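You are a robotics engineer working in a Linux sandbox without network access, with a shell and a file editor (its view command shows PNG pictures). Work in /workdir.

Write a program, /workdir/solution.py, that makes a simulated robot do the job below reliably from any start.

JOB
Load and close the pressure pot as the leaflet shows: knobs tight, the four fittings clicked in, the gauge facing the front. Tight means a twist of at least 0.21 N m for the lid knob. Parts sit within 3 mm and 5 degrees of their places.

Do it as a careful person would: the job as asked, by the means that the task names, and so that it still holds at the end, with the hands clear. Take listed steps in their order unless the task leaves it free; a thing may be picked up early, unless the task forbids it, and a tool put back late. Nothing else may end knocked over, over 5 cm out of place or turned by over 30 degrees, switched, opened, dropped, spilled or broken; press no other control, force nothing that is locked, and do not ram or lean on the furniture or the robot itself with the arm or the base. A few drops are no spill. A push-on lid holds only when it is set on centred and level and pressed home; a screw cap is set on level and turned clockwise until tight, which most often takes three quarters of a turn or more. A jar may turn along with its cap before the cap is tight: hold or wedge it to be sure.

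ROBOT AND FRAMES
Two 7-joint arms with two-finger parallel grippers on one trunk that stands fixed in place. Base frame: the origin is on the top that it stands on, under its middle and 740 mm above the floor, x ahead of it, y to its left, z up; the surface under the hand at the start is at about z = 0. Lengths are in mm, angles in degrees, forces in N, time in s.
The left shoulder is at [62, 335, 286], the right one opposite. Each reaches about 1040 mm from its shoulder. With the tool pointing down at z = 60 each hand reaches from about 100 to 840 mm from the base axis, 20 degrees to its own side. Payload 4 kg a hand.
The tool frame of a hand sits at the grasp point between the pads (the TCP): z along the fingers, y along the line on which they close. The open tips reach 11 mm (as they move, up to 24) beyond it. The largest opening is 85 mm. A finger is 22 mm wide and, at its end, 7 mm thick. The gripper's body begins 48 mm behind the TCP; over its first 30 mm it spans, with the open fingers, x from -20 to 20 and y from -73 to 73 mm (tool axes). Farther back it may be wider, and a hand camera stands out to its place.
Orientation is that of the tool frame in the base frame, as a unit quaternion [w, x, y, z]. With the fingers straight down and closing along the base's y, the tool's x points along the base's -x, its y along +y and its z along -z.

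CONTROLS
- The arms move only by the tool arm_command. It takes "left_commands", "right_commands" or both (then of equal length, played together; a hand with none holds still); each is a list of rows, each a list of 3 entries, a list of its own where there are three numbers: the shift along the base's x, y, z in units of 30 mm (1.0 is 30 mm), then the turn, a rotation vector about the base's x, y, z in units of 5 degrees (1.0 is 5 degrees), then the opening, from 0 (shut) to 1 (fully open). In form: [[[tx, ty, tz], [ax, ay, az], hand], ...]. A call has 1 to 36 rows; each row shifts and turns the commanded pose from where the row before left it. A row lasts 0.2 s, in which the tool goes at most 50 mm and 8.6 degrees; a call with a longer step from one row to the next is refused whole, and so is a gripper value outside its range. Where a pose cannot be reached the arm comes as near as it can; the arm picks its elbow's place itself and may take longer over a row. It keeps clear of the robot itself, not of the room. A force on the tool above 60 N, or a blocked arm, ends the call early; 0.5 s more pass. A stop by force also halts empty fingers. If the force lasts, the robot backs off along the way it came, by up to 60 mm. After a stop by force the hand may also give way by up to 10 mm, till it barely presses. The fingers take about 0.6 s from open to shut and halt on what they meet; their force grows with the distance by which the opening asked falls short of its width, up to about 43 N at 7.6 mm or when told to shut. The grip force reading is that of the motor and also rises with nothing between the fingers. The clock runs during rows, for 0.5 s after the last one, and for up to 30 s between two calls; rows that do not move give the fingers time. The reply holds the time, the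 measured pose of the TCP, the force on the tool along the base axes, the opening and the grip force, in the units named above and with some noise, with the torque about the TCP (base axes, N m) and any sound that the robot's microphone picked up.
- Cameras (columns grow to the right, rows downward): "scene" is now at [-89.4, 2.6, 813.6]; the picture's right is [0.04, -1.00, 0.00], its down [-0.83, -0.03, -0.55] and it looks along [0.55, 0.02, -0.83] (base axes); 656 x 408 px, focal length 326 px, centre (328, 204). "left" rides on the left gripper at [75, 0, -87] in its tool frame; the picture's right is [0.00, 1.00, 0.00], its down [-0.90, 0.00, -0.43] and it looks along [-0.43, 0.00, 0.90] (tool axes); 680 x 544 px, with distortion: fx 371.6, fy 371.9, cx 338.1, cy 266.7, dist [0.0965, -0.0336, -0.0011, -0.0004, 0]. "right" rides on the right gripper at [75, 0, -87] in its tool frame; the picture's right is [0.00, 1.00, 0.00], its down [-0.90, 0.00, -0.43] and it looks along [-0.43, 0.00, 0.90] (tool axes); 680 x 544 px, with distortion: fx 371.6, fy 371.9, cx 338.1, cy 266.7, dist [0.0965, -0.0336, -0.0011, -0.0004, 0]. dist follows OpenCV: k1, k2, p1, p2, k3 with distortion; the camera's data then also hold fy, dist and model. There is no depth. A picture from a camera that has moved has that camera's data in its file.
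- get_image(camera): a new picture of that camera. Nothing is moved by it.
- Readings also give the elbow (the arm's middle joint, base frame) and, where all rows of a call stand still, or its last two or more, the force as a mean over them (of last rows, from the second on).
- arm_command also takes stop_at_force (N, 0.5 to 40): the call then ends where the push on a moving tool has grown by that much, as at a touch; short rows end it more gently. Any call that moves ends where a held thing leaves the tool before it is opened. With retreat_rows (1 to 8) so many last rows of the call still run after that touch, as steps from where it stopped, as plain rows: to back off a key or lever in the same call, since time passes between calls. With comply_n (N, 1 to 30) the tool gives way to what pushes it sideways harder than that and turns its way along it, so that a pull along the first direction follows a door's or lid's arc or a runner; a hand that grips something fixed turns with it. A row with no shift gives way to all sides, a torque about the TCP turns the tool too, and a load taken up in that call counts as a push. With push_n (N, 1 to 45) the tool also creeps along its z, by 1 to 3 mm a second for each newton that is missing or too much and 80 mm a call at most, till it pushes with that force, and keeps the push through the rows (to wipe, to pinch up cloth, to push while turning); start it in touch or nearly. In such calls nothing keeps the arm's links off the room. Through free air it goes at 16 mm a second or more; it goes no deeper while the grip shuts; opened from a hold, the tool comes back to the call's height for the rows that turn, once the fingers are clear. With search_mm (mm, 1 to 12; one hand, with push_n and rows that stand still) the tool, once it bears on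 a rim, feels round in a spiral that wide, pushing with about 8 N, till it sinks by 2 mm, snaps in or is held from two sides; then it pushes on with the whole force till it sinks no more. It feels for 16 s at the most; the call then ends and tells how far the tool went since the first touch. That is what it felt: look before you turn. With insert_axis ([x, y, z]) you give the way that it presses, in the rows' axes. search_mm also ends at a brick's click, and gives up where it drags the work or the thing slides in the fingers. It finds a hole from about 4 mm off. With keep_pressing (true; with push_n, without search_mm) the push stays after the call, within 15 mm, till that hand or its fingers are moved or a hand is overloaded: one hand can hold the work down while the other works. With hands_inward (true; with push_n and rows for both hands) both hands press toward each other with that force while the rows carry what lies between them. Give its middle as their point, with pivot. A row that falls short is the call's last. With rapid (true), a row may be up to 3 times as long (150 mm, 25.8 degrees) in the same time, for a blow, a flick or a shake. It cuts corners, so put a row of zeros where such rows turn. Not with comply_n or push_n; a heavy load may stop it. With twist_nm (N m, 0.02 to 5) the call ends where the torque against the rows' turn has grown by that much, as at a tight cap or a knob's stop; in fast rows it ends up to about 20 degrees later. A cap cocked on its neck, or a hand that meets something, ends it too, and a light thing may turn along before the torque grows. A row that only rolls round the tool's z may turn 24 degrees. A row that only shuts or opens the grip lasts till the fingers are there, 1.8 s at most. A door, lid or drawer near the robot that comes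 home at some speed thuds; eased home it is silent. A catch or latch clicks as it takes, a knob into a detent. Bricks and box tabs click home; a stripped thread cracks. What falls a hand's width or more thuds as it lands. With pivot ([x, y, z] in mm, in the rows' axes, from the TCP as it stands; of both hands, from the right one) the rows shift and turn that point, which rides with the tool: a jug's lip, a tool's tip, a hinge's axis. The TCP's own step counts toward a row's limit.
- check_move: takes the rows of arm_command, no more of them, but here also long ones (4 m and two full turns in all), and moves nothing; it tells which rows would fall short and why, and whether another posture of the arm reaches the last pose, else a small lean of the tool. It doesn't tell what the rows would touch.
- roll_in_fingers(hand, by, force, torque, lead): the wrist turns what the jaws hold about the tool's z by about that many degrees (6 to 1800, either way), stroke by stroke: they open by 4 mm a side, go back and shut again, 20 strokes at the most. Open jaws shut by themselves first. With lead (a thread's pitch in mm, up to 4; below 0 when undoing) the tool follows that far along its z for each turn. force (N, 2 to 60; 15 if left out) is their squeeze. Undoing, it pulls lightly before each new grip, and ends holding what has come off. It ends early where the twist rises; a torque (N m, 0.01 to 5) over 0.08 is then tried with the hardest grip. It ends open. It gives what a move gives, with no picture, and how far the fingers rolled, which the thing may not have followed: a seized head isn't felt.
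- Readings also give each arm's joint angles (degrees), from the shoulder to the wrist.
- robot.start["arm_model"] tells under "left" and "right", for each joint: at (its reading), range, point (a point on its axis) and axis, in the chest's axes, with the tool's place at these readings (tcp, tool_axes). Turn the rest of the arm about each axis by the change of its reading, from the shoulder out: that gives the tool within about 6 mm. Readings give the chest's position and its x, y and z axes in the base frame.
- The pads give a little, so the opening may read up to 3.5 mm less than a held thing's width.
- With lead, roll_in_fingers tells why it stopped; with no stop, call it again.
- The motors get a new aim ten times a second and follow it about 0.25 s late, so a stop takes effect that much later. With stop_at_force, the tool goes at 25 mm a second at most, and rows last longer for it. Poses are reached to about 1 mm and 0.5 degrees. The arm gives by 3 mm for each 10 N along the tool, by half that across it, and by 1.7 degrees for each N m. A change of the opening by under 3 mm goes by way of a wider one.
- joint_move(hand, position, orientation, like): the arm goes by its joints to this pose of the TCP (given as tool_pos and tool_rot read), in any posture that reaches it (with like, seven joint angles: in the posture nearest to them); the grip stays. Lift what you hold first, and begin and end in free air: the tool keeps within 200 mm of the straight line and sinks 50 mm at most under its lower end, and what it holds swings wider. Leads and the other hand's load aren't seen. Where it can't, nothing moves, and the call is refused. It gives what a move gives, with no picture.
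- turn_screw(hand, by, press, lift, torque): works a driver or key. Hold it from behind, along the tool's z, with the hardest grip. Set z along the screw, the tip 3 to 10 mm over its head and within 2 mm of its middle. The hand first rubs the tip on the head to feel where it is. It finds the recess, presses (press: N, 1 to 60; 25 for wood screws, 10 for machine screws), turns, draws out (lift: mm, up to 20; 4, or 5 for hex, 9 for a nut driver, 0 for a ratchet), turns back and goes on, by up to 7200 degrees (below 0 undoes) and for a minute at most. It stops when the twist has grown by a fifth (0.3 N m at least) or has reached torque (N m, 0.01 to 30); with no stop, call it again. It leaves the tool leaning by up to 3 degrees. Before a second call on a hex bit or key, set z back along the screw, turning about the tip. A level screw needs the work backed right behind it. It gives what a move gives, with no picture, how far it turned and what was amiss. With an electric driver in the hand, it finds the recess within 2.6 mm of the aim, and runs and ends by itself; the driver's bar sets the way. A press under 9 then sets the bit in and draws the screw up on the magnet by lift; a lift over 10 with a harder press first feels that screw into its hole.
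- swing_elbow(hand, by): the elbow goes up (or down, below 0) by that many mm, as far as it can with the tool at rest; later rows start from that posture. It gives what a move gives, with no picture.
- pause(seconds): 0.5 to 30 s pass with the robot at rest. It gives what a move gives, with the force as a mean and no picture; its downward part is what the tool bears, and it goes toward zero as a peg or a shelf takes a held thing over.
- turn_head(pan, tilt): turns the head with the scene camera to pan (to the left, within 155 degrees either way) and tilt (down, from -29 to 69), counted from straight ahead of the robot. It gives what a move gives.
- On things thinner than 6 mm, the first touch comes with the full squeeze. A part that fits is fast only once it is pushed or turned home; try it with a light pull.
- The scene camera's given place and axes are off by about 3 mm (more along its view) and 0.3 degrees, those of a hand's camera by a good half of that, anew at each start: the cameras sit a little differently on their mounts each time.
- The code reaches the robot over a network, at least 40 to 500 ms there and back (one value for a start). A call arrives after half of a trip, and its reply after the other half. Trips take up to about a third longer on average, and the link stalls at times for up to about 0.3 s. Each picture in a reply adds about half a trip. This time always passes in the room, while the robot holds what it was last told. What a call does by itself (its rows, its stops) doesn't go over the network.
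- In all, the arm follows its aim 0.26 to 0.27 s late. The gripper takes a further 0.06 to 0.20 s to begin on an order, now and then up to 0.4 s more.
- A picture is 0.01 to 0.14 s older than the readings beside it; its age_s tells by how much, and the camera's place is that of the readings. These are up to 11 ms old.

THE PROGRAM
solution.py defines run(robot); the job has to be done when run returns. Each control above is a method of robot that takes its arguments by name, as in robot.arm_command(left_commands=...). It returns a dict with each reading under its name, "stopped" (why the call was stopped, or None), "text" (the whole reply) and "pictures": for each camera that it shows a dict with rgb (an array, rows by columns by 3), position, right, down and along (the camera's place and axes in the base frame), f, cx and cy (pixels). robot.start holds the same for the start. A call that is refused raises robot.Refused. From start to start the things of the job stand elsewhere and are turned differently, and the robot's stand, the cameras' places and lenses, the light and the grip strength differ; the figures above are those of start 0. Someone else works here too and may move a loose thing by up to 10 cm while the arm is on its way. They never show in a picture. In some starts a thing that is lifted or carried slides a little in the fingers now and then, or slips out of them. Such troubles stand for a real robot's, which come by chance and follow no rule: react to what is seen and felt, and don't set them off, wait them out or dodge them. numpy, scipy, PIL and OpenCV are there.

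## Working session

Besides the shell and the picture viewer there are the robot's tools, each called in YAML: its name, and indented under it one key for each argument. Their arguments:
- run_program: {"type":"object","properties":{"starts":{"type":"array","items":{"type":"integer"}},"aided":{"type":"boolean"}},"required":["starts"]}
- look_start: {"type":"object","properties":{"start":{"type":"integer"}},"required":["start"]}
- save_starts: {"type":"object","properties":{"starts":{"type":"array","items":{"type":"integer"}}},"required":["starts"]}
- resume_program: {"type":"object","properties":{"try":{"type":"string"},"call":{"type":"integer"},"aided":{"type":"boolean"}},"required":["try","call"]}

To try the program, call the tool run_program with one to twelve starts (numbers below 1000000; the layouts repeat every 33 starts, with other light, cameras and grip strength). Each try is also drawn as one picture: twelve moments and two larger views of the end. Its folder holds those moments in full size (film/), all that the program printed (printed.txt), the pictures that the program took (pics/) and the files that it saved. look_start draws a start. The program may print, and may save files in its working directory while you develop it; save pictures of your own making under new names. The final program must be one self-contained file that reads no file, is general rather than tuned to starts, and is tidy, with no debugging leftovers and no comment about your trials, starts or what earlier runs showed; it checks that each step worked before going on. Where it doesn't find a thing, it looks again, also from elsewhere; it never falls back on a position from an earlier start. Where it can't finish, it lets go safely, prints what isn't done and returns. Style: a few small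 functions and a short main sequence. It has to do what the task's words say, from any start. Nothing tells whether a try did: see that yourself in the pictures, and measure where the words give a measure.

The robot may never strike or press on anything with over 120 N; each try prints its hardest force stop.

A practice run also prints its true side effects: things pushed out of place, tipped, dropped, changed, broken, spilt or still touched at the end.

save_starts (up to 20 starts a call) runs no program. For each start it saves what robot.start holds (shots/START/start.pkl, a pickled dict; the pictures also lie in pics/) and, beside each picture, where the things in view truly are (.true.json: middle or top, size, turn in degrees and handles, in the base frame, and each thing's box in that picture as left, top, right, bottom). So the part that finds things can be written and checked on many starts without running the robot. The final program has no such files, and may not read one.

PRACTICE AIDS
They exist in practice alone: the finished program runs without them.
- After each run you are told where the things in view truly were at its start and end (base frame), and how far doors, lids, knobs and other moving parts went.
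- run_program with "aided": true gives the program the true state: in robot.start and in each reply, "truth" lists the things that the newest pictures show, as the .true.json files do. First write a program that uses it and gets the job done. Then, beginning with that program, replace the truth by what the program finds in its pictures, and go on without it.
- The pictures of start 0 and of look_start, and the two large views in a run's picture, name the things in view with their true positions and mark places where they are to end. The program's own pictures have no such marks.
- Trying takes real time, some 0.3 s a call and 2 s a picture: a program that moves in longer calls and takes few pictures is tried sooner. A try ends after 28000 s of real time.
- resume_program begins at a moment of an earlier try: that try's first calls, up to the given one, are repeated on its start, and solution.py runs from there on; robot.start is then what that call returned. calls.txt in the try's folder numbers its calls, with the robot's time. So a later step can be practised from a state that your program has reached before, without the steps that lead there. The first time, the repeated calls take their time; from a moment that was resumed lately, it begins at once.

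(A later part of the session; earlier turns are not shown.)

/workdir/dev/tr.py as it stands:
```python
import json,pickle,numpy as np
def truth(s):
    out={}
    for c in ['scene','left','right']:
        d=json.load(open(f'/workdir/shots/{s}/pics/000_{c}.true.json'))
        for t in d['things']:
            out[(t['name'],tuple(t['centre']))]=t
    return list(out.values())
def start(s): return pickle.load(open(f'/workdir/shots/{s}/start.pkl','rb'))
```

```bash
cd /workdir/dev; python3 -c "
from tr import *
import cv2
ims=[]
for s in range(33):
    st=start(s); im=st['pictures']['scene']['rgb'][...,::-1].copy()
    cv2.putText(im,str(s),(10,30),0,1,(0,0,255),2); ims.append(im)
    print(s, st['left_tool_pos'], st['right_tool_pos'], st['head pan, tilt'], st['chest position'], st['pictures']['scene']['position'], st['pictures']['scene']['f'], st['pictures']['left']['f'], st['pictures']['right']['f'],st['pictures']['left']['rgb'].shape)
ims+= [ims[0]*0]*3
for k in range(3):
    cv2.imwrite(f'm{k}.png', np.vstack([np.hstack(ims[k*12+r*3:k*12+r*3+3]) for r in range(4)]))
for s in range(20,33):
    print(s,[(t['name'][-9:],[int(x) for x in t['centre']],int(t['yaw']),t['tilt']) for t in truth(s)])
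"
```

```text
0 [337.7, 165.4, 395.6] [426.8, -170.4, 327.8] [2.1, 56.4] [-0.2, 0.1, 285.8] [-89.4   2.6 813.6] 325.7 371.6 371.6 (544, 680, 3)
1 [445.5, 311.5, 326.1] [369.6, -69.5, 351.4] [5.1, 58.1] [-0.0, 0.0, 285.7] [-91.6   6.2 811.5] 256.5 371.6 371.6 (544, 680, 3)
2 [380.3, 259.0, 380.2] [369.8, -71.8, 356.7] [10.5, 60.9] [0.1, 0.1, 285.9] [-95.4  12.  808.3] 303.9 371.6 371.6 (544, 680, 3)
3 [351.9, 132.9, 375.2] [426.3, -172.3, 336.2] [-25.7, 66.4] [-0.0, -0.2, 285.8] [-106.9  -25.5  802.3] 265.4 371.6 371.6 (544, 680, 3)
4 [461.8, 467.9, 359.9] [374.8, -34.1, 311.6] [6.3, 66.9] [-0.0, 0.0, 285.9] [-102.     6.4  801.8] 302.4 371.6 371.6 (544, 680, 3)
5 [408.8, 505.1, 356.2] [370.7, 63.4, 290.5] [14.6, 59.7] [0.0, -0.0, 285.7] [-95.1  16.9 809.7] 307.0 371.6 371.6 (544, 680, 3)
6 [431.4, 159.0, 351.1] [337.2, -167.1, 406.3] [-5.8, 64.9] [0.0, 0.1, 285.8] [-99.4  -6.1 803.9] 313.4 371.6 371.6 (544, 680, 3)
7 [332.1, 176.6, 398.6] [426.5, -171.8, 325.5] [-2.0, 57.1] [0.1, -0.1, 285.9] [-90.2  -2.5 812.9] 338.4 371.6 371.6 (544, 680, 3)
8 [375.8, 264.7, 391.2] [371.4, -59.6, 314.0] [3.0, 60.8] [-0.0, 0.1, 285.6] [-94.4   3.5 808.4] 283.5 371.6 371.6 (544, 680, 3)
9 [329.2, 182.0, 373.4] [360.4, -108.1, 393.7] [4.0, 60.6] [-0.1, -0.0, 285.5] [-94.1   4.5 808.7] 263.3 371.6 371.6 (544, 680, 3)
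10 [427.5, 336.3, 339.7] [374.7, -35.1, 399.6] [2.6, 57.9] [-0.0, -0.1, 285.8] [-91.1   3.2 811.8] 274.0 371.6 371.6 (544, 680, 3)
11 [421.0, 184.8, 337.1] [417.2, -193.3, 321.4] [-2.5, 56.8] [-0.1, 0.0, 285.8] [-89.9  -3.  813.3] 301.5 371.6 371.6 (544, 680, 3)
12 [351.4, 134.2, 389.0] [413.1, -201.9, 392.9] [-7.0, 59.5] [-0.2, 0.1, 285.5] [-93.3  -8.2 809.9] 253.8 371.6 371.6 (544, 680, 3)
13 [403.0, 592.7, 340.3] [375.9, 16.2, 332.0] [16.1, 59.7] [-0.1, 0.1, 285.7] [-95.6  18.6 809.8] 308.2 371.6 371.6 (544, 680, 3)
14 [473.1, 267.2, 320.7] [429.9, -163.5, 312.6] [12.1, 62.7] [-0.0, -0.1, 285.7] [-98.   13.4 806.3] 315.0 371.6 371.6 (544, 680, 3)
15 [402.3, 449.3, 348.9] [374.7, -32.3, 325.7] [19.7, 61.1] [0.0, 0.1, 285.6] [-98.5  22.  808. ] 331.0 371.6 371.6 (544, 680, 3)
16 [389.4, 244.6, 320.0] [439.7, -134.4, 329.7] [10.6, 62.2] [-0.1, 0.1, 285.8] [-97.   11.8 806.8] 257.6 371.6 371.6 (544, 680, 3)
17 [351.1, 135.3, 379.7] [430.1, -162.8, 362.3] [0.2, 60.5] [0.2, -0.0, 285.8] [-9.390e+01  2.000e-01  8.088e+02] 314.5 371.6 371.6 (544, 680, 3)
18 [332.0, 176.8, 386.0] [416.2, -195.4, 337.1] [5.9, 54.8] [-0.0, -0.2, 285.8] [-88.1   7.4 815.6] 283.0 371.6 371.6 (544, 680, 3)
19 [391.6, 473.9, 407.6] [373.7, 43.7, 319.2] [12.2, 63.1] [0.1, 0.1, 285.9] [-98.4  13.4 805.8] 289.6 371.6 371.6 (544, 680, 3)
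20 [356.0, 121.6, 410.4] [425.3, -174.8, 337.1] [-11.6, 62.2] [-0.1, 0.0, 285.8] [-97.2 -12.8 806.8] 335.3 371.6 371.6 (544, 680, 3)
21 [452.1, 375.2, 328.3] [371.5, -58.3, 343.7] [8.3, 57.5] [-0.0, -0.0, 285.8] [-91.2  10.  812.4] 266.8 371.6 371.6 (544, 680, 3)
22 [441.3, 129.3, 314.6] [429.4, -164.3, 318.7] [-13.9, 65.0] [-0.1, 0.1, 285.6] [-101.1  -14.5  803.8] 339.4 371.6 371.6 (544, 680, 3)
23 [505.3, 364.7, 338.3] [375.0, -29.9, 409.1] [2.1, 60.5] [-0.0, -0.0, 285.8] [-94.    2.4 808.8] 307.3 371.6 371.6 (544, 680, 3)
24 [380.7, 257.7, 320.1] [374.0, -40.3, 391.0] [22.1, 64.3] [0.1, -0.1, 285.7] [-102.9   23.1  804.5] 329.4 371.6 371.6 (544, 680, 3)
25 [458.5, 427.7, 373.3] [375.9, -19.9, 317.8] [30.9, 59.0] [0.1, 0.0, 285.9] [-101.9   34.9  810.6] 280.1 371.6 371.6 (544, 680, 3)
26 [410.6, 207.3, 335.0] [421.2, -184.8, 381.4] [12.3, 66.7] [0.1, 0.1, 285.8] [-102.9   12.5  802. ] 279.3 371.6 371.6 (544, 680, 3)
27 [388.5, 246.1, 344.9] [365.8, -87.3, 365.6] [16.1, 59.2] [-0.1, 0.0, 285.7] [-95.   18.7 810.3] 326.9 371.6 371.6 (544, 680, 3)
28 [455.2, 65.0, 395.8] [416.2, -420.1, 354.3] [-16.3, 66.0] [0.1, 0.0, 285.8] [-103.   -16.6  802.8] 326.9 371.6 371.6 (544, 680, 3)
29 [543.4, 7.7, 290.6] [409.6, -357.4, 338.7] [-8.6, 59.9] [0.1, 0.0, 285.8] [-94.1 -10.  809.5] 288.5 371.6 371.6 (544, 680, 3)
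30 [439.8, 133.3, 328.8] [417.8, -192.1, 311.3] [1.1, 57.3] [-0.2, -0.1, 286.0] [-90.4   1.3 812.5] 306.0 371.6 371.6 (544, 680, 3)
31 [347.5, 144.1, 416.5] [360.6, -106.7, 357.9] [4.5, 61.7] [0.0, -0.1, 285.8] [-95.5   5.1 807.4] 259.8 371.6 371.6 (544, 680, 3)
32 [312.9, 208.9, 398.2] [372.0, -54.4, 418.2] [11.4, 59.6] [-0.0, 0.1, 285.8] [-94.3  13.3 809.8] 286.9 371.6 371.6 (544, 680, 3)
20 [('nt bottle', [474, 104, 57], 57, 0), (' strainer', [500, 342, 48], -82, 0), ('lid seal', [301, 172, 16], -86, 0), ('pot lid', [230, -317, 26], -18, 5), ('lid knob', [252, 48, 12], 77, 0), ('lid knob', [313, -52, 12], 49, 0), ('lid knob', [229, -70, 12], -170, 0), ('dip tube', [485, 242, 90], -51, 0), ('ure gauge', [396, -155, 47], -77, 0), ('ety valve', [315, -107, 24], -11, 0), ('regulator', [199, -181, 26], 13, 0), ('ings rack', [409, -215, 13], -77, 0), ('leaflet', [648, -310, 133], -93, 0), ('lid rest', [254, -213, 6], -93, 0), ('iner rack', [340, 305, 43], -90, 0), ('seal rest', [301, 172, 6], -86, 0)]
21 [('nt bottle', [662, 169, 57], 10, 0), ('lid seal', [424, 288, 16], -84, 0), ('pot lid', [258, -142, 26], 55, 7), ('lid knob', [310, 292, 12], 24, 0), ('lid knob', [262, 224, 12], -106, 0), ('lid knob', [324, 76, 12], -87, 0), ('dip tube', [492, 428, 90], -111, 0), ('ure gauge', [503, 21, 34], -62, 0), ('ety valve', [560, 145, 24], -178, 0), ('regulator', [453, -268, 26], -160, 0), ('ube stand', [492, 428, 70], -111, 0), ('iner rack', [340, 455, 43], -90, 0), ('seal rest', [424, 288, 6], -84, 0), ('lid rest', [288, -42, 6], -69, 0), ('ings rack', [550, -26, 13], -95, 0), ('leaflet', [699, -100, 133], -90, 0)]
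22 [('nt bottle', [470, 310, 57], 122, 0), (' strainer', [231, 202, 48], 78, 0), ('lid seal', [354, 180, 16], -87, 0), ('pot lid', [113, -173, 26], 172, 5), ('lid knob', [273, 71, 12], -4, 0), ('lid knob', [279, -12, 12], -66, 0), ('lid knob', [255, -85, 12], -99, 0), ('dip tube', [582, 255, 90], -77, 0), ('ure gauge', [443, -135, 34], -77, 0), ('ety valve', [538, -51, 24], -123, 0), ('regulator', [435, -387, 26], 55, 0), ('seal rest', [354, 180, 6], -87, 0), ('ings rack', [485, -270, 13], -90, 0), ('iner rack', [340, 305, 43], -90, 0), ('ube stand', [582, 255, 70], -77, 0), ('leaflet', [659, -344, 133], -89, 0)]
23 [('nt bottle', [523, 124, 57], -92, 0), (' strainer', [348, 419, 50], 6, 1), ('lid seal', [360, 316, 16], -85, 0), ('pot lid', [257, -195, 26], 67, 5), ('lid knob', [264, 180, 12], -87, 0), ('lid knob', [358, 204, 12], -101, 0), ('lid knob', [279, 74, 12], -72, 0), ('dip tube', [501, 345, 90], -58, 0), ('ure gauge', [325, -56, 34], -144, 0), ('ety valve', [570, -106, 24], 19, 0), ('regulator', [419, -57, 26], 106, 0), ('ube stand', [501, 345, 70], -58, 0), ('iner rack', [357, 459, 43], -92, 0), ('seal rest', [360, 316, 6], -85, 0), ('lid rest', [277, -93, 6], -114, 0), ('ings rack', [485, -120, 13], -90, 0)]
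24 [('nt bottle', [428, 120, 57], 140, 0), (' strainer', [214, 446, 50], -173, 1), ('lid seal', [218, 313, 16], -80, 0), ('pot lid', [191, -156, 26], -13, 6), ('lid knob', [181, 184, 12], -98, 0), ('lid knob', [230, 73, 12], -90, 0), ('lid knob', [140, 25, 12], -77, 0), ('dip tube', [465, 318, 90], -111, 0), ('ure gauge', [330, -25, 34], -121, 0), ('ety valve', [446, -237, 24], -33, 0), ('regulator', [470, -181, 26], -3, 0), ('ube stand', [465, 318, 70], -111, 0), ('seal rest', [218, 313, 6], -80, 0), ('iner rack', [257, 451, 43], -107, 0), ('leaflet', [599, -100, 133], -90, 0), ('ings rack', [385, -120, 13], -90, 0)]
25 [('nt bottle', [464, 290, 57], -124, 0), ('lid seal', [298, 333, 16], -94, 0), ('pot lid', [198, -103, 25], -115, 6), ('lid knob', [216, 184, 12], -110, 0), ('lid knob', [314, 115, 12], -63, 0), ('lid knob', [232, 55, 12], -100, 0), ('dip tube', [460, 448, 90], -63, 0), ('ure gauge', [381, -15, 34], 41, 0), ('ety valve', [433, -40, 24], 68, 0), ('regulator', [536, 2, 26], 13, 0), ('ings rack', [466, -140, 13], -96, 0), ('ube stand', [460, 448, 70], -63, 0), ('lid rest', [298, -161, 6], -111, 0), ('iner rack', [340, 455, 43], -90, 0), ('leaflet', [676, -64, 133], -91, 0), ('seal rest', [298, 333, 6], -94, 0)]
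26 [('nt bottle', [452, 196, 57], -113, 0), (' strainer', [549, 170, 48], -8, 0), ('lid seal', [249, 261, 16], -119, 0), ('pot lid', [274, -173, 31], -132, 0), ('lid knob', [334, 7, 12], -74, 0), ('lid knob', [232, 51, 12], 79, 0), ('lid knob', [243, -20, 12], -78, 0), ('dip tube', [467, 404, 90], -115, 0), ('ure gauge', [299, -28, 11], -22, 90), ('ety valve', [520, 68, 24], 11, 0), ('regulator', [566, -210, 26], 93, 0), ('iner rack', [340, 405, 43], -90, 0), ('ube stand', [467, 404, 70], -115, 0), ('seal rest', [249, 261, 6], -119, 0), ('ings rack', [481, -174, 13], -108, 0), ('lid rest', [326, -188, 6], -111, 0)]
27 [('nt bottle', [547, -43, 57], 103, 0), (' strainer', [289, 472, 48], 40, 0), ('lid seal', [421, 232, 16], -83, 0), ('pot lid', [196, -145, 25], -111, 5), ('lid knob', [236, 142, 12], 136, 0), ('lid knob', [266, 57, 12], -105, 0), ('lid knob', [350, -40, 12], -51, 0), ('dip tube', [559, 336, 90], -129, 0), ('ure gauge', [474, -74, 34], 160, 0), ('ety valve', [443, -310, 24], 167, 0), ('regulator', [574, 67, 26], 81, 0), ('seal rest', [421, 232, 6], -83, 0), ('iner rack', [340, 405, 43], -90, 0), ('lid rest', [316, -139, 6], -93, 0), ('ube stand', [559, 336, 70], -129, 0), ('ings rack', [448, -174, 13], -103, 0)]
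28 [('nt bottle', [424, 188, 57], 60, 0), (' strainer', [175, 197, 48], 91, 0), ('lid seal', [270, 55, 16], -74, 0), ('pot lid', [306, -462, 27], -53, 6), ('lid knob', [202, -158, 12], -28, 0), ('lid knob', [377, -238, 12], -86, 0), ('lid knob', [243, -246, 12], -79, 0), ('dip tube', [515, 28, 90], -123, 0), ('ure gauge', [471, -254, 34], 73, 0), ('ety valve', [279, -326, 24], 17, 0), ('regulator', [333, -186, 26], -28, 0), ('leaflet', [638, -356, 133], -89, 0), ('ings rack', [485, -370, 13], -90, 0), ('ube stand', [515, 28, 70], -123, 0), ('lid rest', [264, -388, 6], -63, 0), ('iner rack', [340, 205, 43], -90, 0)]
29 [('nt bottle', [271, 96, 57], 54, 0), (' strainer', [166, 172, 48], -140, 0), ('lid seal', [186, -14, 16], -36, 0), ('pot lid', [391, -445, 27], -15, 7), ('lid knob', [201, -189, 12], -10, 0), ('lid knob', [267, -92, 12], -10, 0), ('lid knob', [424, -221, 12], 122, 0), ('dip tube', [237, 227, 90], -37, 0), ('ure gauge', [494, -170, 34], -6, 0), ('ety valve', [666, -198, 24], 145, 0), ('regulator', [723, -282, 26], -65, 0), ('leaflet', [702, -7, 133], -43, 0), ('lid rest', [436, -364, 6], -79, 0), ('ings rack', [605, -202, 13], -45, 0)]
30 [('nt bottle', [447, 155, 57], -36, 0), (' strainer', [130, -106, 48], -175, 0), ('lid seal', [340, -110, 16], 1, 0), ('pot lid', [764, -245, 30], -66, 8), ('lid knob', [456, -98, 12], 54, 0), ('lid knob', [533, -89, 12], -13, 0), ('lid knob', [547, -189, 12], 19, 0), ('dip tube', [207, 63, 90], 1, 0), ('ure gauge', [634, -114, 11], 57, 90), ('ety valve', [763, 146, 24], -141, 0), ('regulator', [894, 46, 26], 25, 0), ('seal rest', [340, -110, 6], 1, 0), ('iner rack', [195, -60, 43], 0, 0), ('ube stand', [207, 63, 70], 1, 0), ('leaflet', [735, 280, 133], -1, 0), ('lid rest', [700, -198, 6], 20, 0)]
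31 [('nt bottle', [465, 191, 57], -31, 0), (' strainer', [162, 364, 48], 28, 0), ('lid seal', [192, 221, 16], -92, 0), ('pot lid', [258, -223, 31], 24, 0), ('lid knob', [299, 140, 12], 99, 0), ('lid knob', [320, -68, 12], -80, 0), ('lid knob', [234, -28, 12], -143, 0), ('dip tube', [403, 332, 90], -70, 0), ('ure gauge', [529, -159, 18], 16, 62), ('ety valve', [364, -359, 24], -92, 0), ('regulator', [518, -197, 26], -160, 0), ('lid rest', [275, -204, 6], -90, 0), ('ings rack', [471, -224, 13], -90, 0), ('leaflet', [650, -200, 133], -90, 0), ('iner rack', [290, 355, 43], -90, 0), ('ube stand', [403, 332, 70], -70, 0)]
32 [('nt bottle', [562, 112, 57], -159, 0), (' strainer', [504, 447, 48], 149, 0), ('lid seal', [384, 283, 16], -76, 0), ('pot lid', [216, -168, 25], -174, 6), ('lid knob', [345, 150, 12], -57, 0), ('lid knob', [267, 120, 12], -57, 0), ('lid knob', [193, 101, 12], -139, 0), ('dip tube', [585, 238, 90], -129, 0), ('ure gauge', [389, -128, 34], -146, 0), ('ety valve', [499, -174, 24], -145, 0), ('regulator', [329, -32, 26], -88, 0), ('seal rest', [384, 283, 6], -76, 0), ('iner rack', [340, 405, 43], -90, 0), ('lid rest', [321, -175, 6], -100, 0)]
```

View /workdir/dev/m0.png

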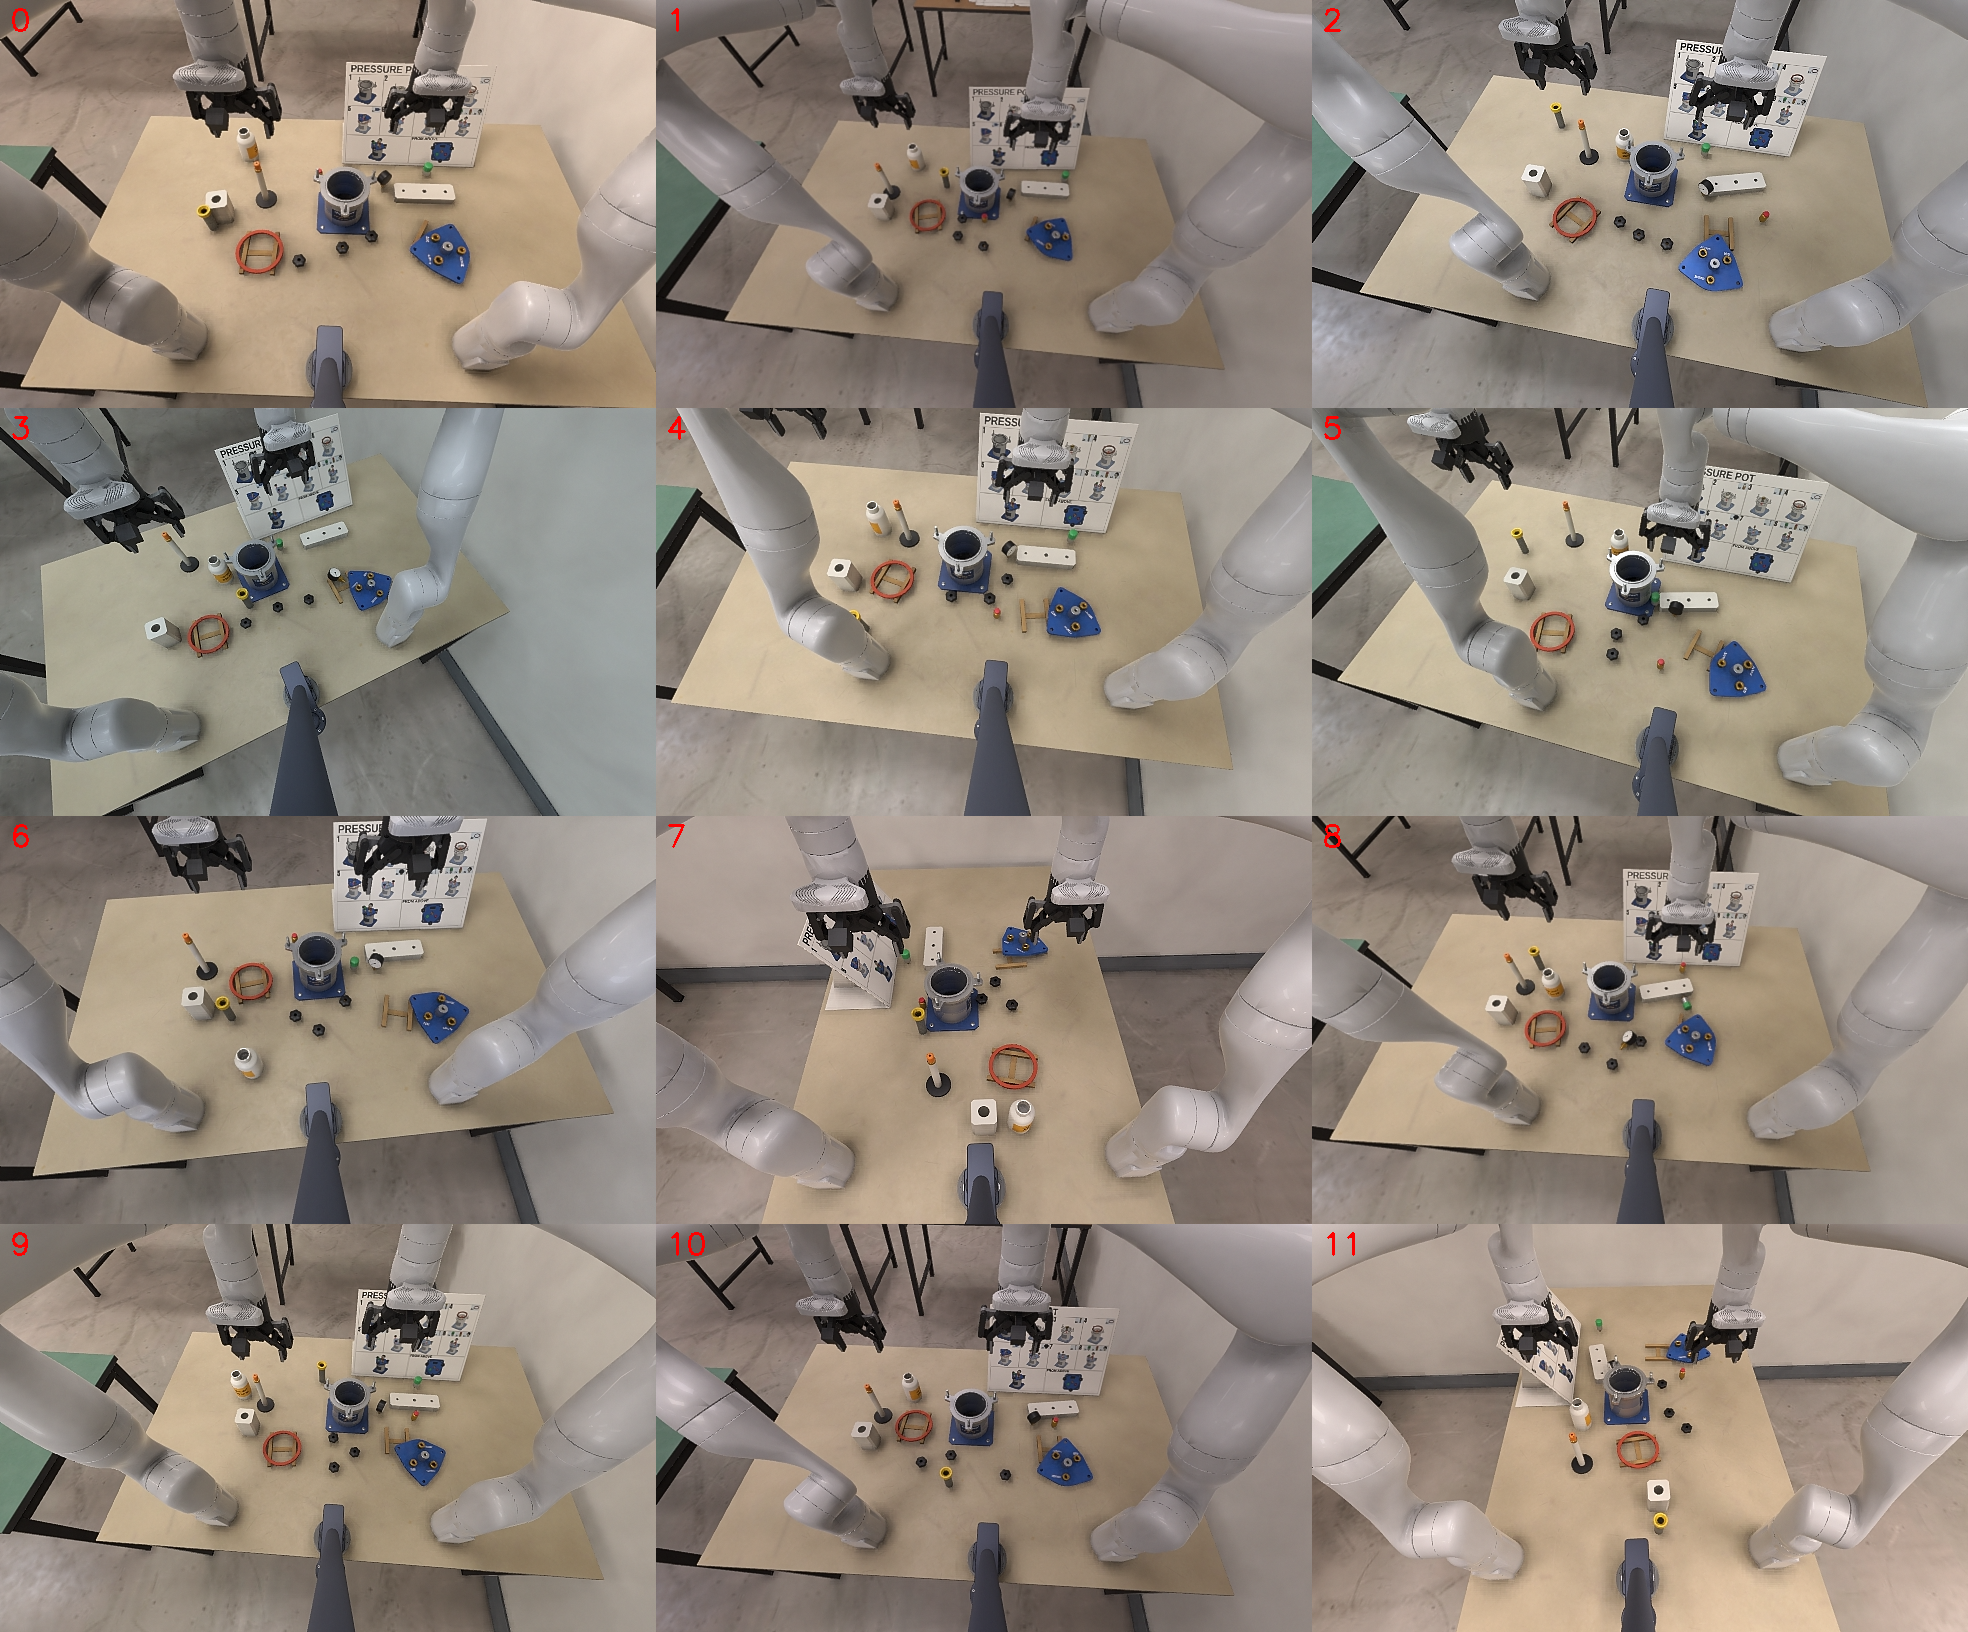

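```bash
cd /workdir; cat > dev/lib0.py <<'E'
import numpy as np, cv2, time
from scipy.spatial.transform import Rotation as Rot
def quat2R(q): return Rot.from_quat([q[1],q[2],q[3],q[0]]).as_matrix()
def R2quat(R):
    q=Rot.from_matrix(R).as_quat(); return [float(q[3]),float(q[0]),float(q[1]),float(q[2])]
def rot(axis,deg):
    a=np.array(axis,float); return Rot.from_rotvec(a/np.linalg.norm(a)*np.radians(deg)).as_matrix()
DOWN=np.diag([-1.,1,-1])
def down(yaw=0): return rot([0,0,1],yaw)@DOWN
class Arm:
    def __init__(s,robot,side):
        s.r=robot; s.side=side; s.read(robot.start); s.g=min(1,s.width/85)
    def read(s,rep):
        s.rep=rep; s.p=np.array(rep[s.side+'_tool_pos']); s.R=quat2R(rep[s.side+'_tool_rot']); s.width=rep[s.side+'_grip_width']
        s.f=np.array(rep[s.side+'_wrist_force']); s.t=np.array(rep[s.side+'_torque']); s.q=rep[s.side+'_joint angles']
        return rep
    def cmd(s,rows,**k):
        return s.read(s.r.arm_command(**{s.side+'_commands':rows},**k))
    def go(s,p=None,R=None,g=None,step=40,turn=8,hold=0,**k):
        p=s.p if p is None else np.array(p,float); R=s.R if R is None else R
        if g is not None: s.g=g
        d=p-s.p; w=Rot.from_matrix(R@s.R.T).as_rotvec(degrees=True)
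        n=int(max(1,np.ceil(np.linalg.norm(d)/step),np.ceil(np.linalg.norm(w)/turn)))
        rows=[[(d/n/30).tolist(),(w/n/5).tolist(),s.g]]*n+[[[0,0,0],[0,0,0],s.g]]*hold
        for i in range(0,len(rows),36):
            rep=s.cmd(rows[i:i+36],**k)
            if rep['stopped']: print('STOP',rep['stopped']); break
        return rep
    def look_from(s,cam,target,yaw_up=(1,0,0),row=-14):
        pass
    def pic(s): return s.r.get_image(camera=s.side)['pictures'][s.side]
E
cat dev/lib0.py > solution.py; cat >> solution.py <<'E'
def run(robot):
    L=Arm(robot,'left'); A=Arm(robot,'right')
    rep=A.go([400,-237,300],rot([0,1,0],-60)@DOWN)
    print(rep['text']); print(rep.keys(), rep['pictures'].keys())
    A.pic()
    for z in (290,220,150):
        for y in (-130,-240,-350):
            A.go([560+(z-150)*0.4,y,z+20],rot([0,1,0],-60)@DOWN)
            A.pic()
            print(A.p, A.q)
E
```

```text
(no output)
```

run_program:
  starts: [0]
  aided: true

```text
start 0: the program ran to its end; ended at 27 s after 20 calls; force stops 0; side effects: none; picture: runs/004_start0/film.png
truly, at the start (base frame, mm): sealant bottle middle [627.0, 276.0, 57.0], turned 41.0 degrees; neck strainer middle [353.0, 336.0, 50.0], turned 161.0 degrees; lid seal middle [281.0, 193.0, 16.0], turned -90.0 degrees; pot lid middle [294.0, -287.0, 31.0], turned 178.0 degrees; lid knob middle [255.0, 85.0, 12.0], turned 12.0 degrees; lid knob middle [333.0, -107.0, 12.0], turned 6.0 degrees; lid knob middle [297.0, -28.0, 12.0], turned -56.0 degrees; dip tube middle [456.0, 200.0, 90.0], turned -58.0 degrees; pressure gauge middle [515.0, -150.0, 34.0], turned 129.0 degrees; safety valve middle [536.0, 44.0, 24.0], turned 148.0 degrees; air regulator middle [565.0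, -288.0, 26.0], turned -20.0 degrees; fittings rack middle [485.0, -270.0, 13.0], turned -90.0 degrees; lid rest middle [331.0, -274.0, 6.0], turned -120.0 degrees; leaflet middle [697.0, -237.0, 133.0], turned -90.0 degrees; strainer rack middle [396.0, 315.0, 43.0], turned -78.0 degrees; tube stand middle [456.0, 200.0, 70.0], turned -58.0 degrees
truly, at the end (base frame, mm): sealant bottle middle [627.0, 276.0, 57.0], turned 41.0 degrees; neck strainer middle [353.0, 336.0, 50.0], turned 161.0 degrees; lid seal middle [281.0, 193.0, 16.0], turned -90.0 degrees; pot lid middle [294.0, -287.0, 31.0], turned 178.0 degrees; lid knob middle [255.0, 85.0, 12.0], turned 12.0 degrees; lid knob middle [333.0, -107.0, 12.0], turned 6.0 degrees; lid knob middle [297.0, -28.0, 12.0], turned -56.0 degrees; dip tube middle [456.0, 200.0, 90.0], turned -58.0 degrees; pressure gauge middle [515.0, -150.0, 34.0], turned 129.0 degrees; safety valve middle [536.0, 44.0, 24.0], turned 148.0 degrees; air regulator middle [565.0, -288.0, 26.0], turned -20.0 degrees; fittings rack middle [485.0, -270.0, 13.0], turned -90.0 degrees; leaflet middle [697.0, -237.0, 133.0], turned -90.0 degrees; lid rest middle [331.0, -274.0, 6.0], turned -120.0 degrees; strainer rack middle [396.0, 315.0, 43.0], turned -78.0 degrees; tube stand middle [456.0, 200.0, 70.0], turned -58.0 degrees
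time: 2.5
left_tool_pos: [337.7, 165.3, 395.6]
left_tool_rot: [0.0, 0.0, 1.0, 0.0]
left_wrist_force: [-0.3, -0.9, 0.8]
left_torque: [-0.04, -0.01, -0.01]
left_grip_width: 85.3
left_grip_force: 0.0
left_joint angles: [20.0, 1.5, -10.8, 88.8, 0.3, 89.7, 149.3]
left_elbow: [68.9, 330.1, 707.7]
right_tool_pos: [402.1, -231.4, 302.6]
right_tool_rot: [0.46, 0.001, 0.888, 0.0]
right_wrist_force: [0.2, -0.4, 0.2]
right_torque: [0.0, -0.04, -0.03]
right_grip_width: 85.0
right_grip_force: 0.2
right_joint angles: [-30.3, -26.3, -47.9, 145.1, 12.5, 1.0, 143.6]
right_elbow: [-108.9, -237.1, 660.5]
right hand out of reach, approached as far as the arm can: row 8 (row 8: joint 4 at its end (1 is at the shoulder); short by 7.0 mm and 5.0 degrees)
right joints allow a turn about the tool's z of: [360.0, -100.0]
chest position: [-0.2, 0.1, 285.8]
chest axes: [[1.0, 0.0, 0.0], [0.0, 1.0, 0.0], [0.0, 0.0, 1.0]]
head pan, tilt: [2.1, 56.4]
dict_keys(['stopped', 'text', 'time', 'left_tool_pos', 'left_tool_rot', 'left_wrist_force', 'left_torque', 'left_grip_width', 'left_grip_force', 'left_joint angles', 'left_elbow', 'right_tool_pos', 'right_tool_rot', 'right_wrist_force', 'right_torque', 'right_grip_width', 'right_grip_force', 'right_joint angles', 'right_elbow', 'right hand out of reach, approached as far as the arm can', "right joints allow a turn about the tool's z of", 'chest position', 'chest axes', 'head pan, tilt', 'truth', 'pictures']) dict_keys([])
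[ 615.9 -130.1  309.5] [-101.7, -30.9, -113.9, 115.9, 14.6, -6.3, 134.0]
[ 613.8 -236.8  310.7] [-117.5, -21.0, -118.6, 124.2, 24.0, -16.6, 139.3]
[ 615.7 -351.6  310.2] [-147.7, -15.4, -130.6, 125.8, 49.7, -26.2, 131.1]
[ 589.6 -129.6  240. ] [-102.5, -38.3, -117.4, 124.7, 2.6, -18.7, 139.2]
[ 587.  -241.   241.6] [-121.9, -29.9, -121.6, 134.3, 17.3, -33.5, 141.8]
[ 587.6 -350.6  238.6] [-147.5, -27.9, -124.8, 136.8, 38.4, -47.4, 140.1]
[ 561.4 -129.8  170.5] [-105.1, -46.7, -125.2, 131.6, -6.7, -31.4, 139.5]
[ 561.  -238.7  169.2] [-126.2, -43.5, -127.2, 142.1, 10.7, -52.1, 139.6]
[ 557.7 -351.3  170.2] [-137.9, -74.9, -86.2, 144.8, 44.0, -94.8, 104.8]
```

```bash
cd /workdir; ls runs/004_start0 runs/004_start0/pics; cat runs/004_start0/calls.txt | head -8 | cut -c1-300; python3 -c "
import cv2,glob,numpy as np
fs=sorted(glob.glob('runs/004_start0/pics/*right.png'))
print(fs)
ims=[cv2.imread(f)[::-1,::-1] for f in fs]
cv2.imwrite('dev/v.png',cv2.resize(ims[1] if len(ims)>10 else ims[0],None,fx=2,fy=2,interpolation=cv2.INTER_CUBIC))
"
```

```text
runs/004_start0:
calls.txt
film
film.png
pics
printed.txt
solution.py

runs/004_start0/pics:
000_left.json
000_left.png
000_right.json
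000_right.png
000_scene.json
000_scene.png
002_right.json
002_right.png
005_right.json
005_right.png
007_right.json
007_right.png
009_right.json
009_right.png
012_right.json
012_right.png
014_right.json
014_right.png
016_right.json
016_right.png
019_right.json
019_right.png
021_right.json
021_right.png
024_right.json
024_right.png
1 2.5 s arm_command
2 2.9 s get_image
3 5.4 s arm_command
4 5.8 s get_image
5 7.8 s arm_command
6 8.2 s get_image
7 10.1 s arm_command
8 10.5 s get_image
['runs/004_start0/pics/000_right.png', 'runs/004_start0/pics/002_right.png', 'runs/004_start0/pics/005_right.png', 'runs/004_start0/pics/007_right.png', 'runs/004_start0/pics/009_right.png', 'runs/004_start0/pics/012_right.png', 'runs/004_start0/pics/014_right.png', 'runs/004_start0/pics/016_right.png', 'runs/004_start0/pics/019_right.png', 'runs/004_start0/pics/021_right.png', 'runs/004_start0/pics/024_right.png']
```

View /workdir/dev/v.png

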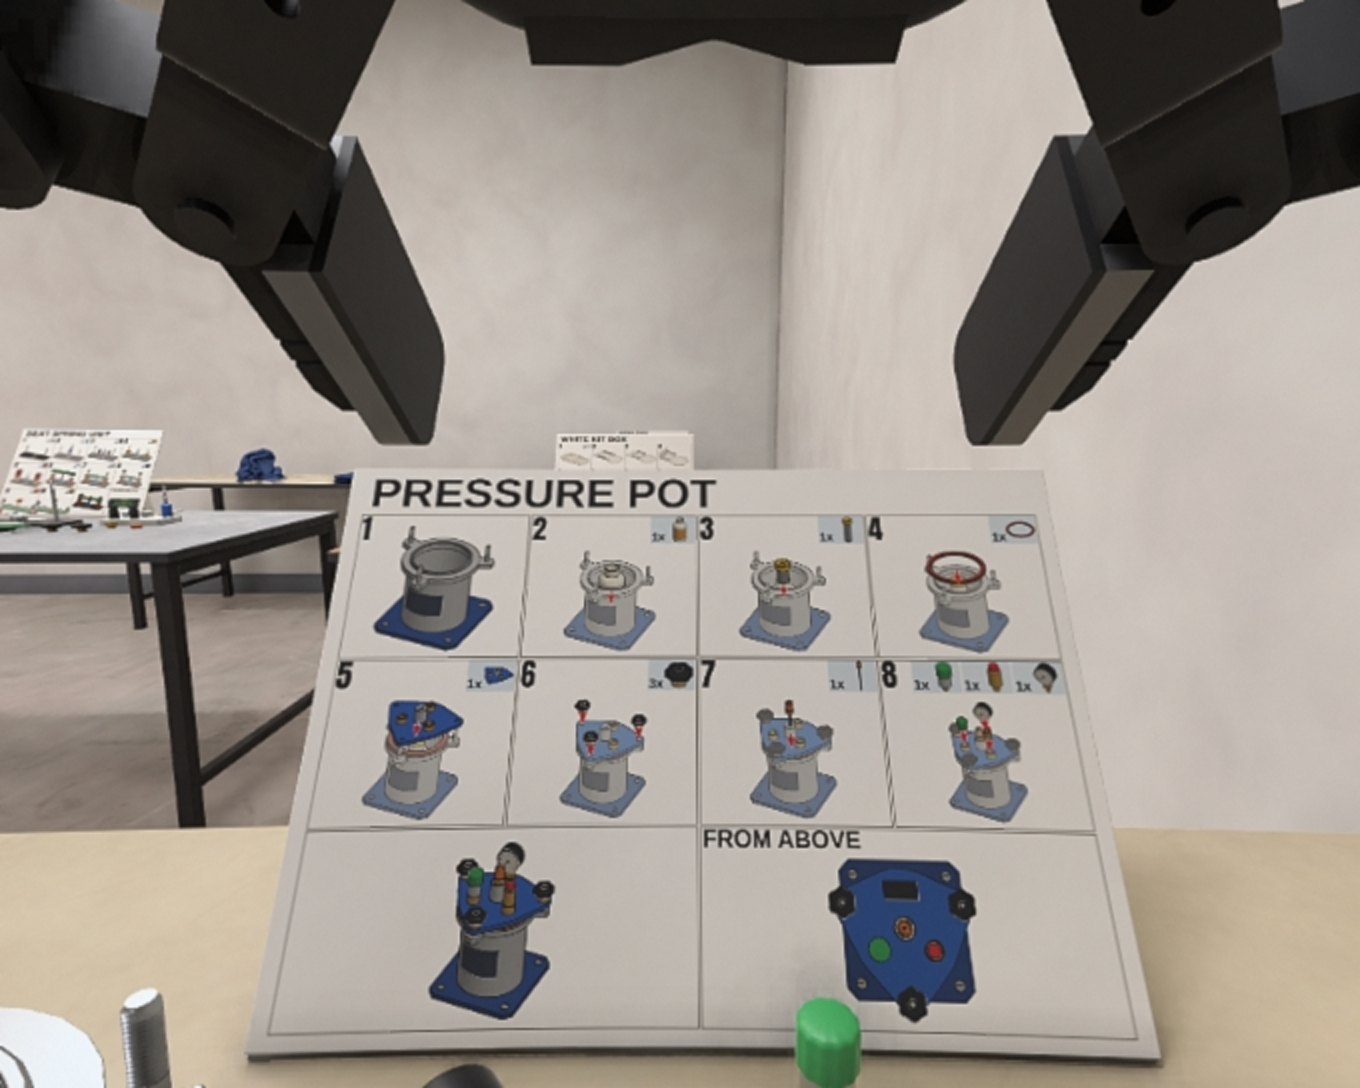

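```bash
cd /workdir; python3 -c "
import cv2,glob,numpy as np
fs=sorted(glob.glob('runs/004_start0/pics/*right.png'))
ims=[cv2.imread(f)[::-1,::-1][200:] for f in fs[2:]]
cv2.imwrite('dev/v.png',np.vstack([np.hstack(ims[i*3:i*3+3]) for i in range(3)]))
"
```

```text
(no output)
```

View /workdir/dev/v.png

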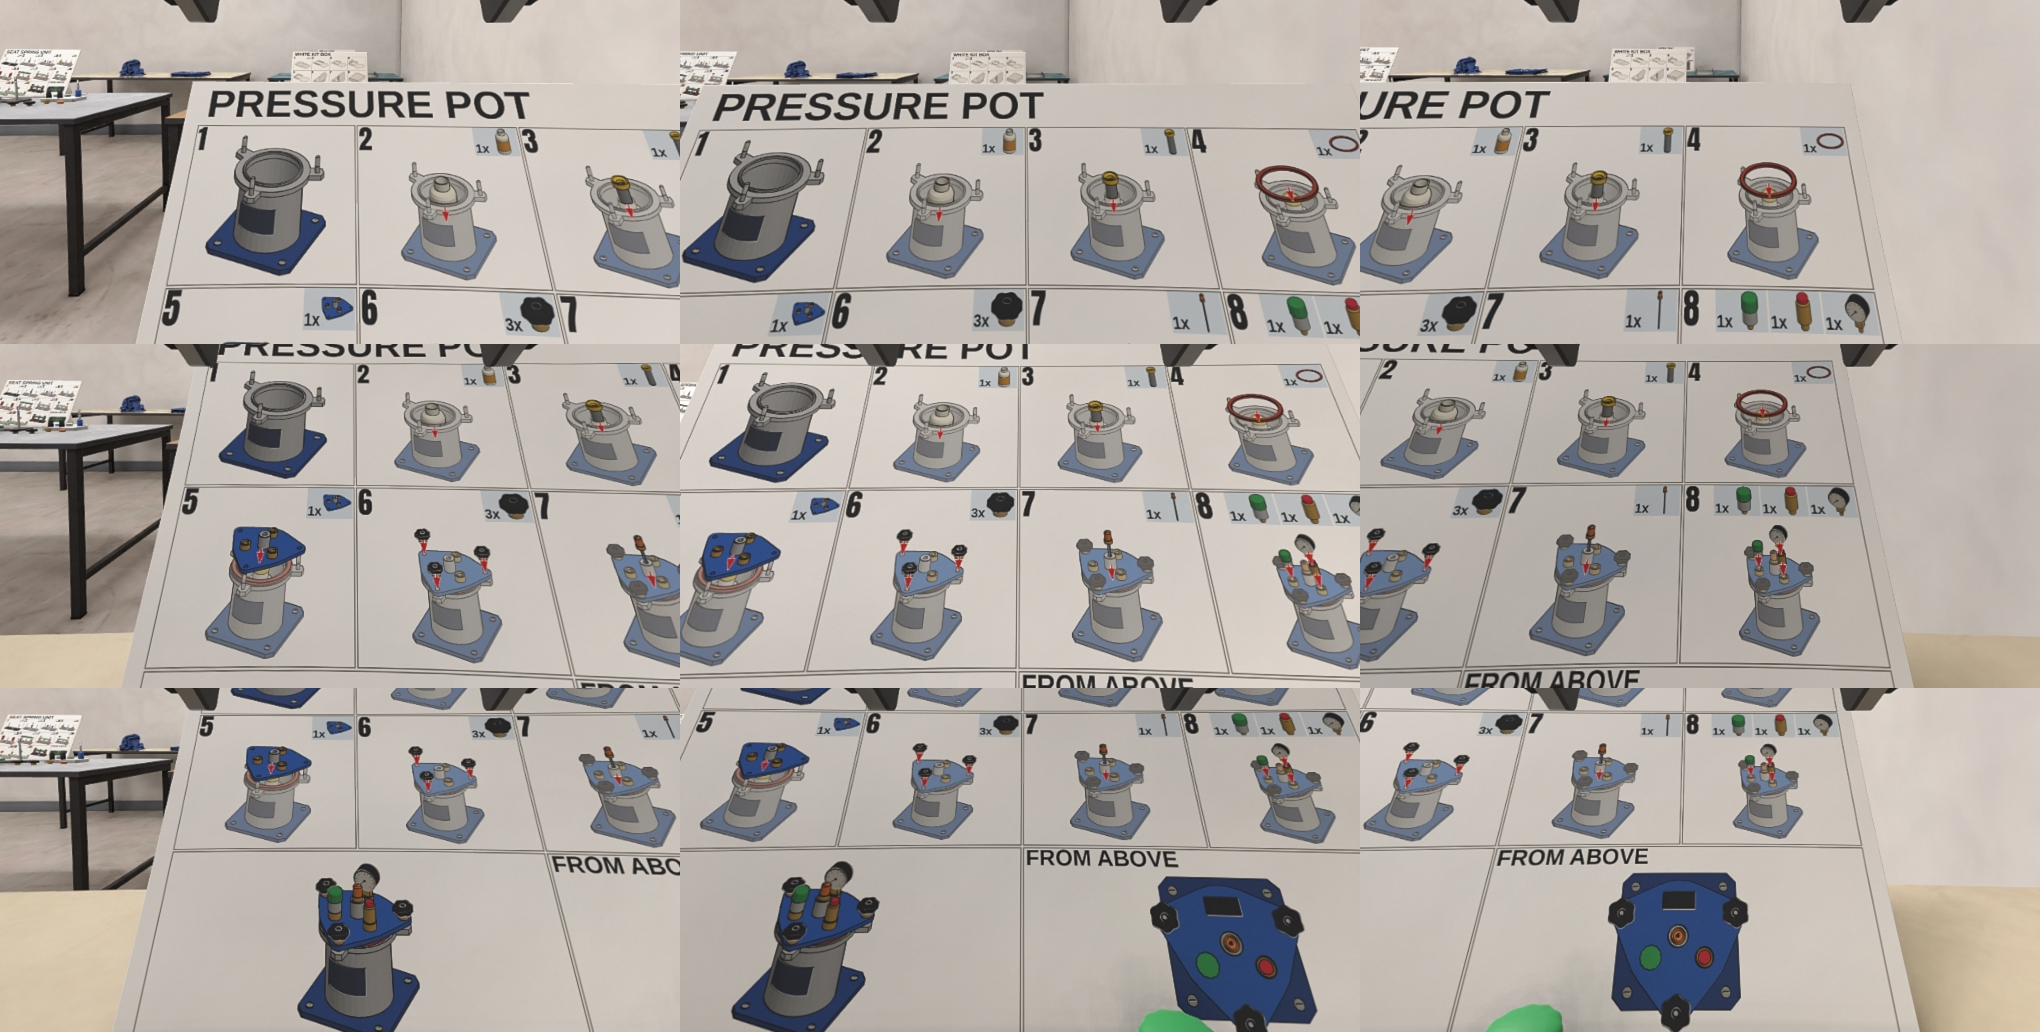

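```bash
cd /workdir; cat >> dev/lib0.py <<'E'
CAM=np.array([75,0,-87.])
def view_pose(target,dist,yaw,off):
    """camera 'dist' from target, sight line 'off' degrees from vertical, pointing along heading yaw; target 12 deg above image centre"""
    R=rot([0,0,1],yaw)@rot([0,1,0],-(off-13))@DOWN
    d=rot([0,0,1],yaw)@np.array([np.sin(np.radians(off)),0,-np.cos(np.radians(off))])
    c=np.array(target,float)-d*dist
    return c-R@CAM,R
def show(A,target,dist,yaw,off,name,up=0):
    p,R=view_pose(target,dist,yaw,off)
    if up: A.go([A.p[0],A.p[1],max(A.p[2],up)]); A.go([p[0],p[1],max(up,p[2])],R)
    A.go(p,R,hold=1); pic=A.pic(); print(name,A.p.round(),p.round())
    import pickle; pickle.dump((pic,A.p,A.R),open(name+'.pkl','wb'))
E
cat dev/lib0.py > solution.py; cat >> solution.py <<'E'
def run(robot):
    L=Arm(robot,'left'); A=Arm(robot,'right')
    L.go([400,400,350])
    pot=[435,-20,140]
    show(A,pot,200,0,0,'pot0'); show(A,pot,220,0,40,'pot1'); show(A,pot,220,90,40,'pot2');show(A,[435,-20,90],280,90,65,'pot3'); show(A,pot,200,90,10,'pot4')
    lid=[294,-287,30]
    show(A,lid,200,0,0,'lid0',250); show(A,lid,170,0,35,'lid1'); show(A,lid,170,-90,35,'lid2'); show(A,lid,200,180,62,'lid3',250)
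    show(A,[297,-28,12],140,90,0,'knob0',300); show(A,[333,-107,12],140,90,50,'knob1')
    show(A,[515,-150,34],170,70,20,'gauge0',250); show(A,[515,-150,34],170,40,50,'gauge1')
    show(A,[565,-288,26],150,0,50,'reg0',250); show(A,[565,-288,26],150,90,55,'reg1',200)
    A.go([A.p[0]-100,A.p[1],350]); A.go([350,-350,350],DOWN)
    show(L,[536,44,24],150,-90,45,'valve0',330); show(L,[536,44,24],170,-90,10,'valve1')
    show(L,[627,276,80],200,0,0,'bot0',330); show(L,[627,276,70],180,-30,55,'bot1',330)
    show(L,[456,200,150],130,0,50,'tube0',330); show(L,[456,200,150],130,0,0,'tube1')
    show(L,[353,336,70],150,0,0,'str0',330); show(L,[353,336,60],150,-30,50,'str1',330)
    show(L,[281,193,16],180,0,0,'seal0',330); show(L,[281,193,16],180,-90,45,'seal1',330)
E
```

```text
(no output)
```

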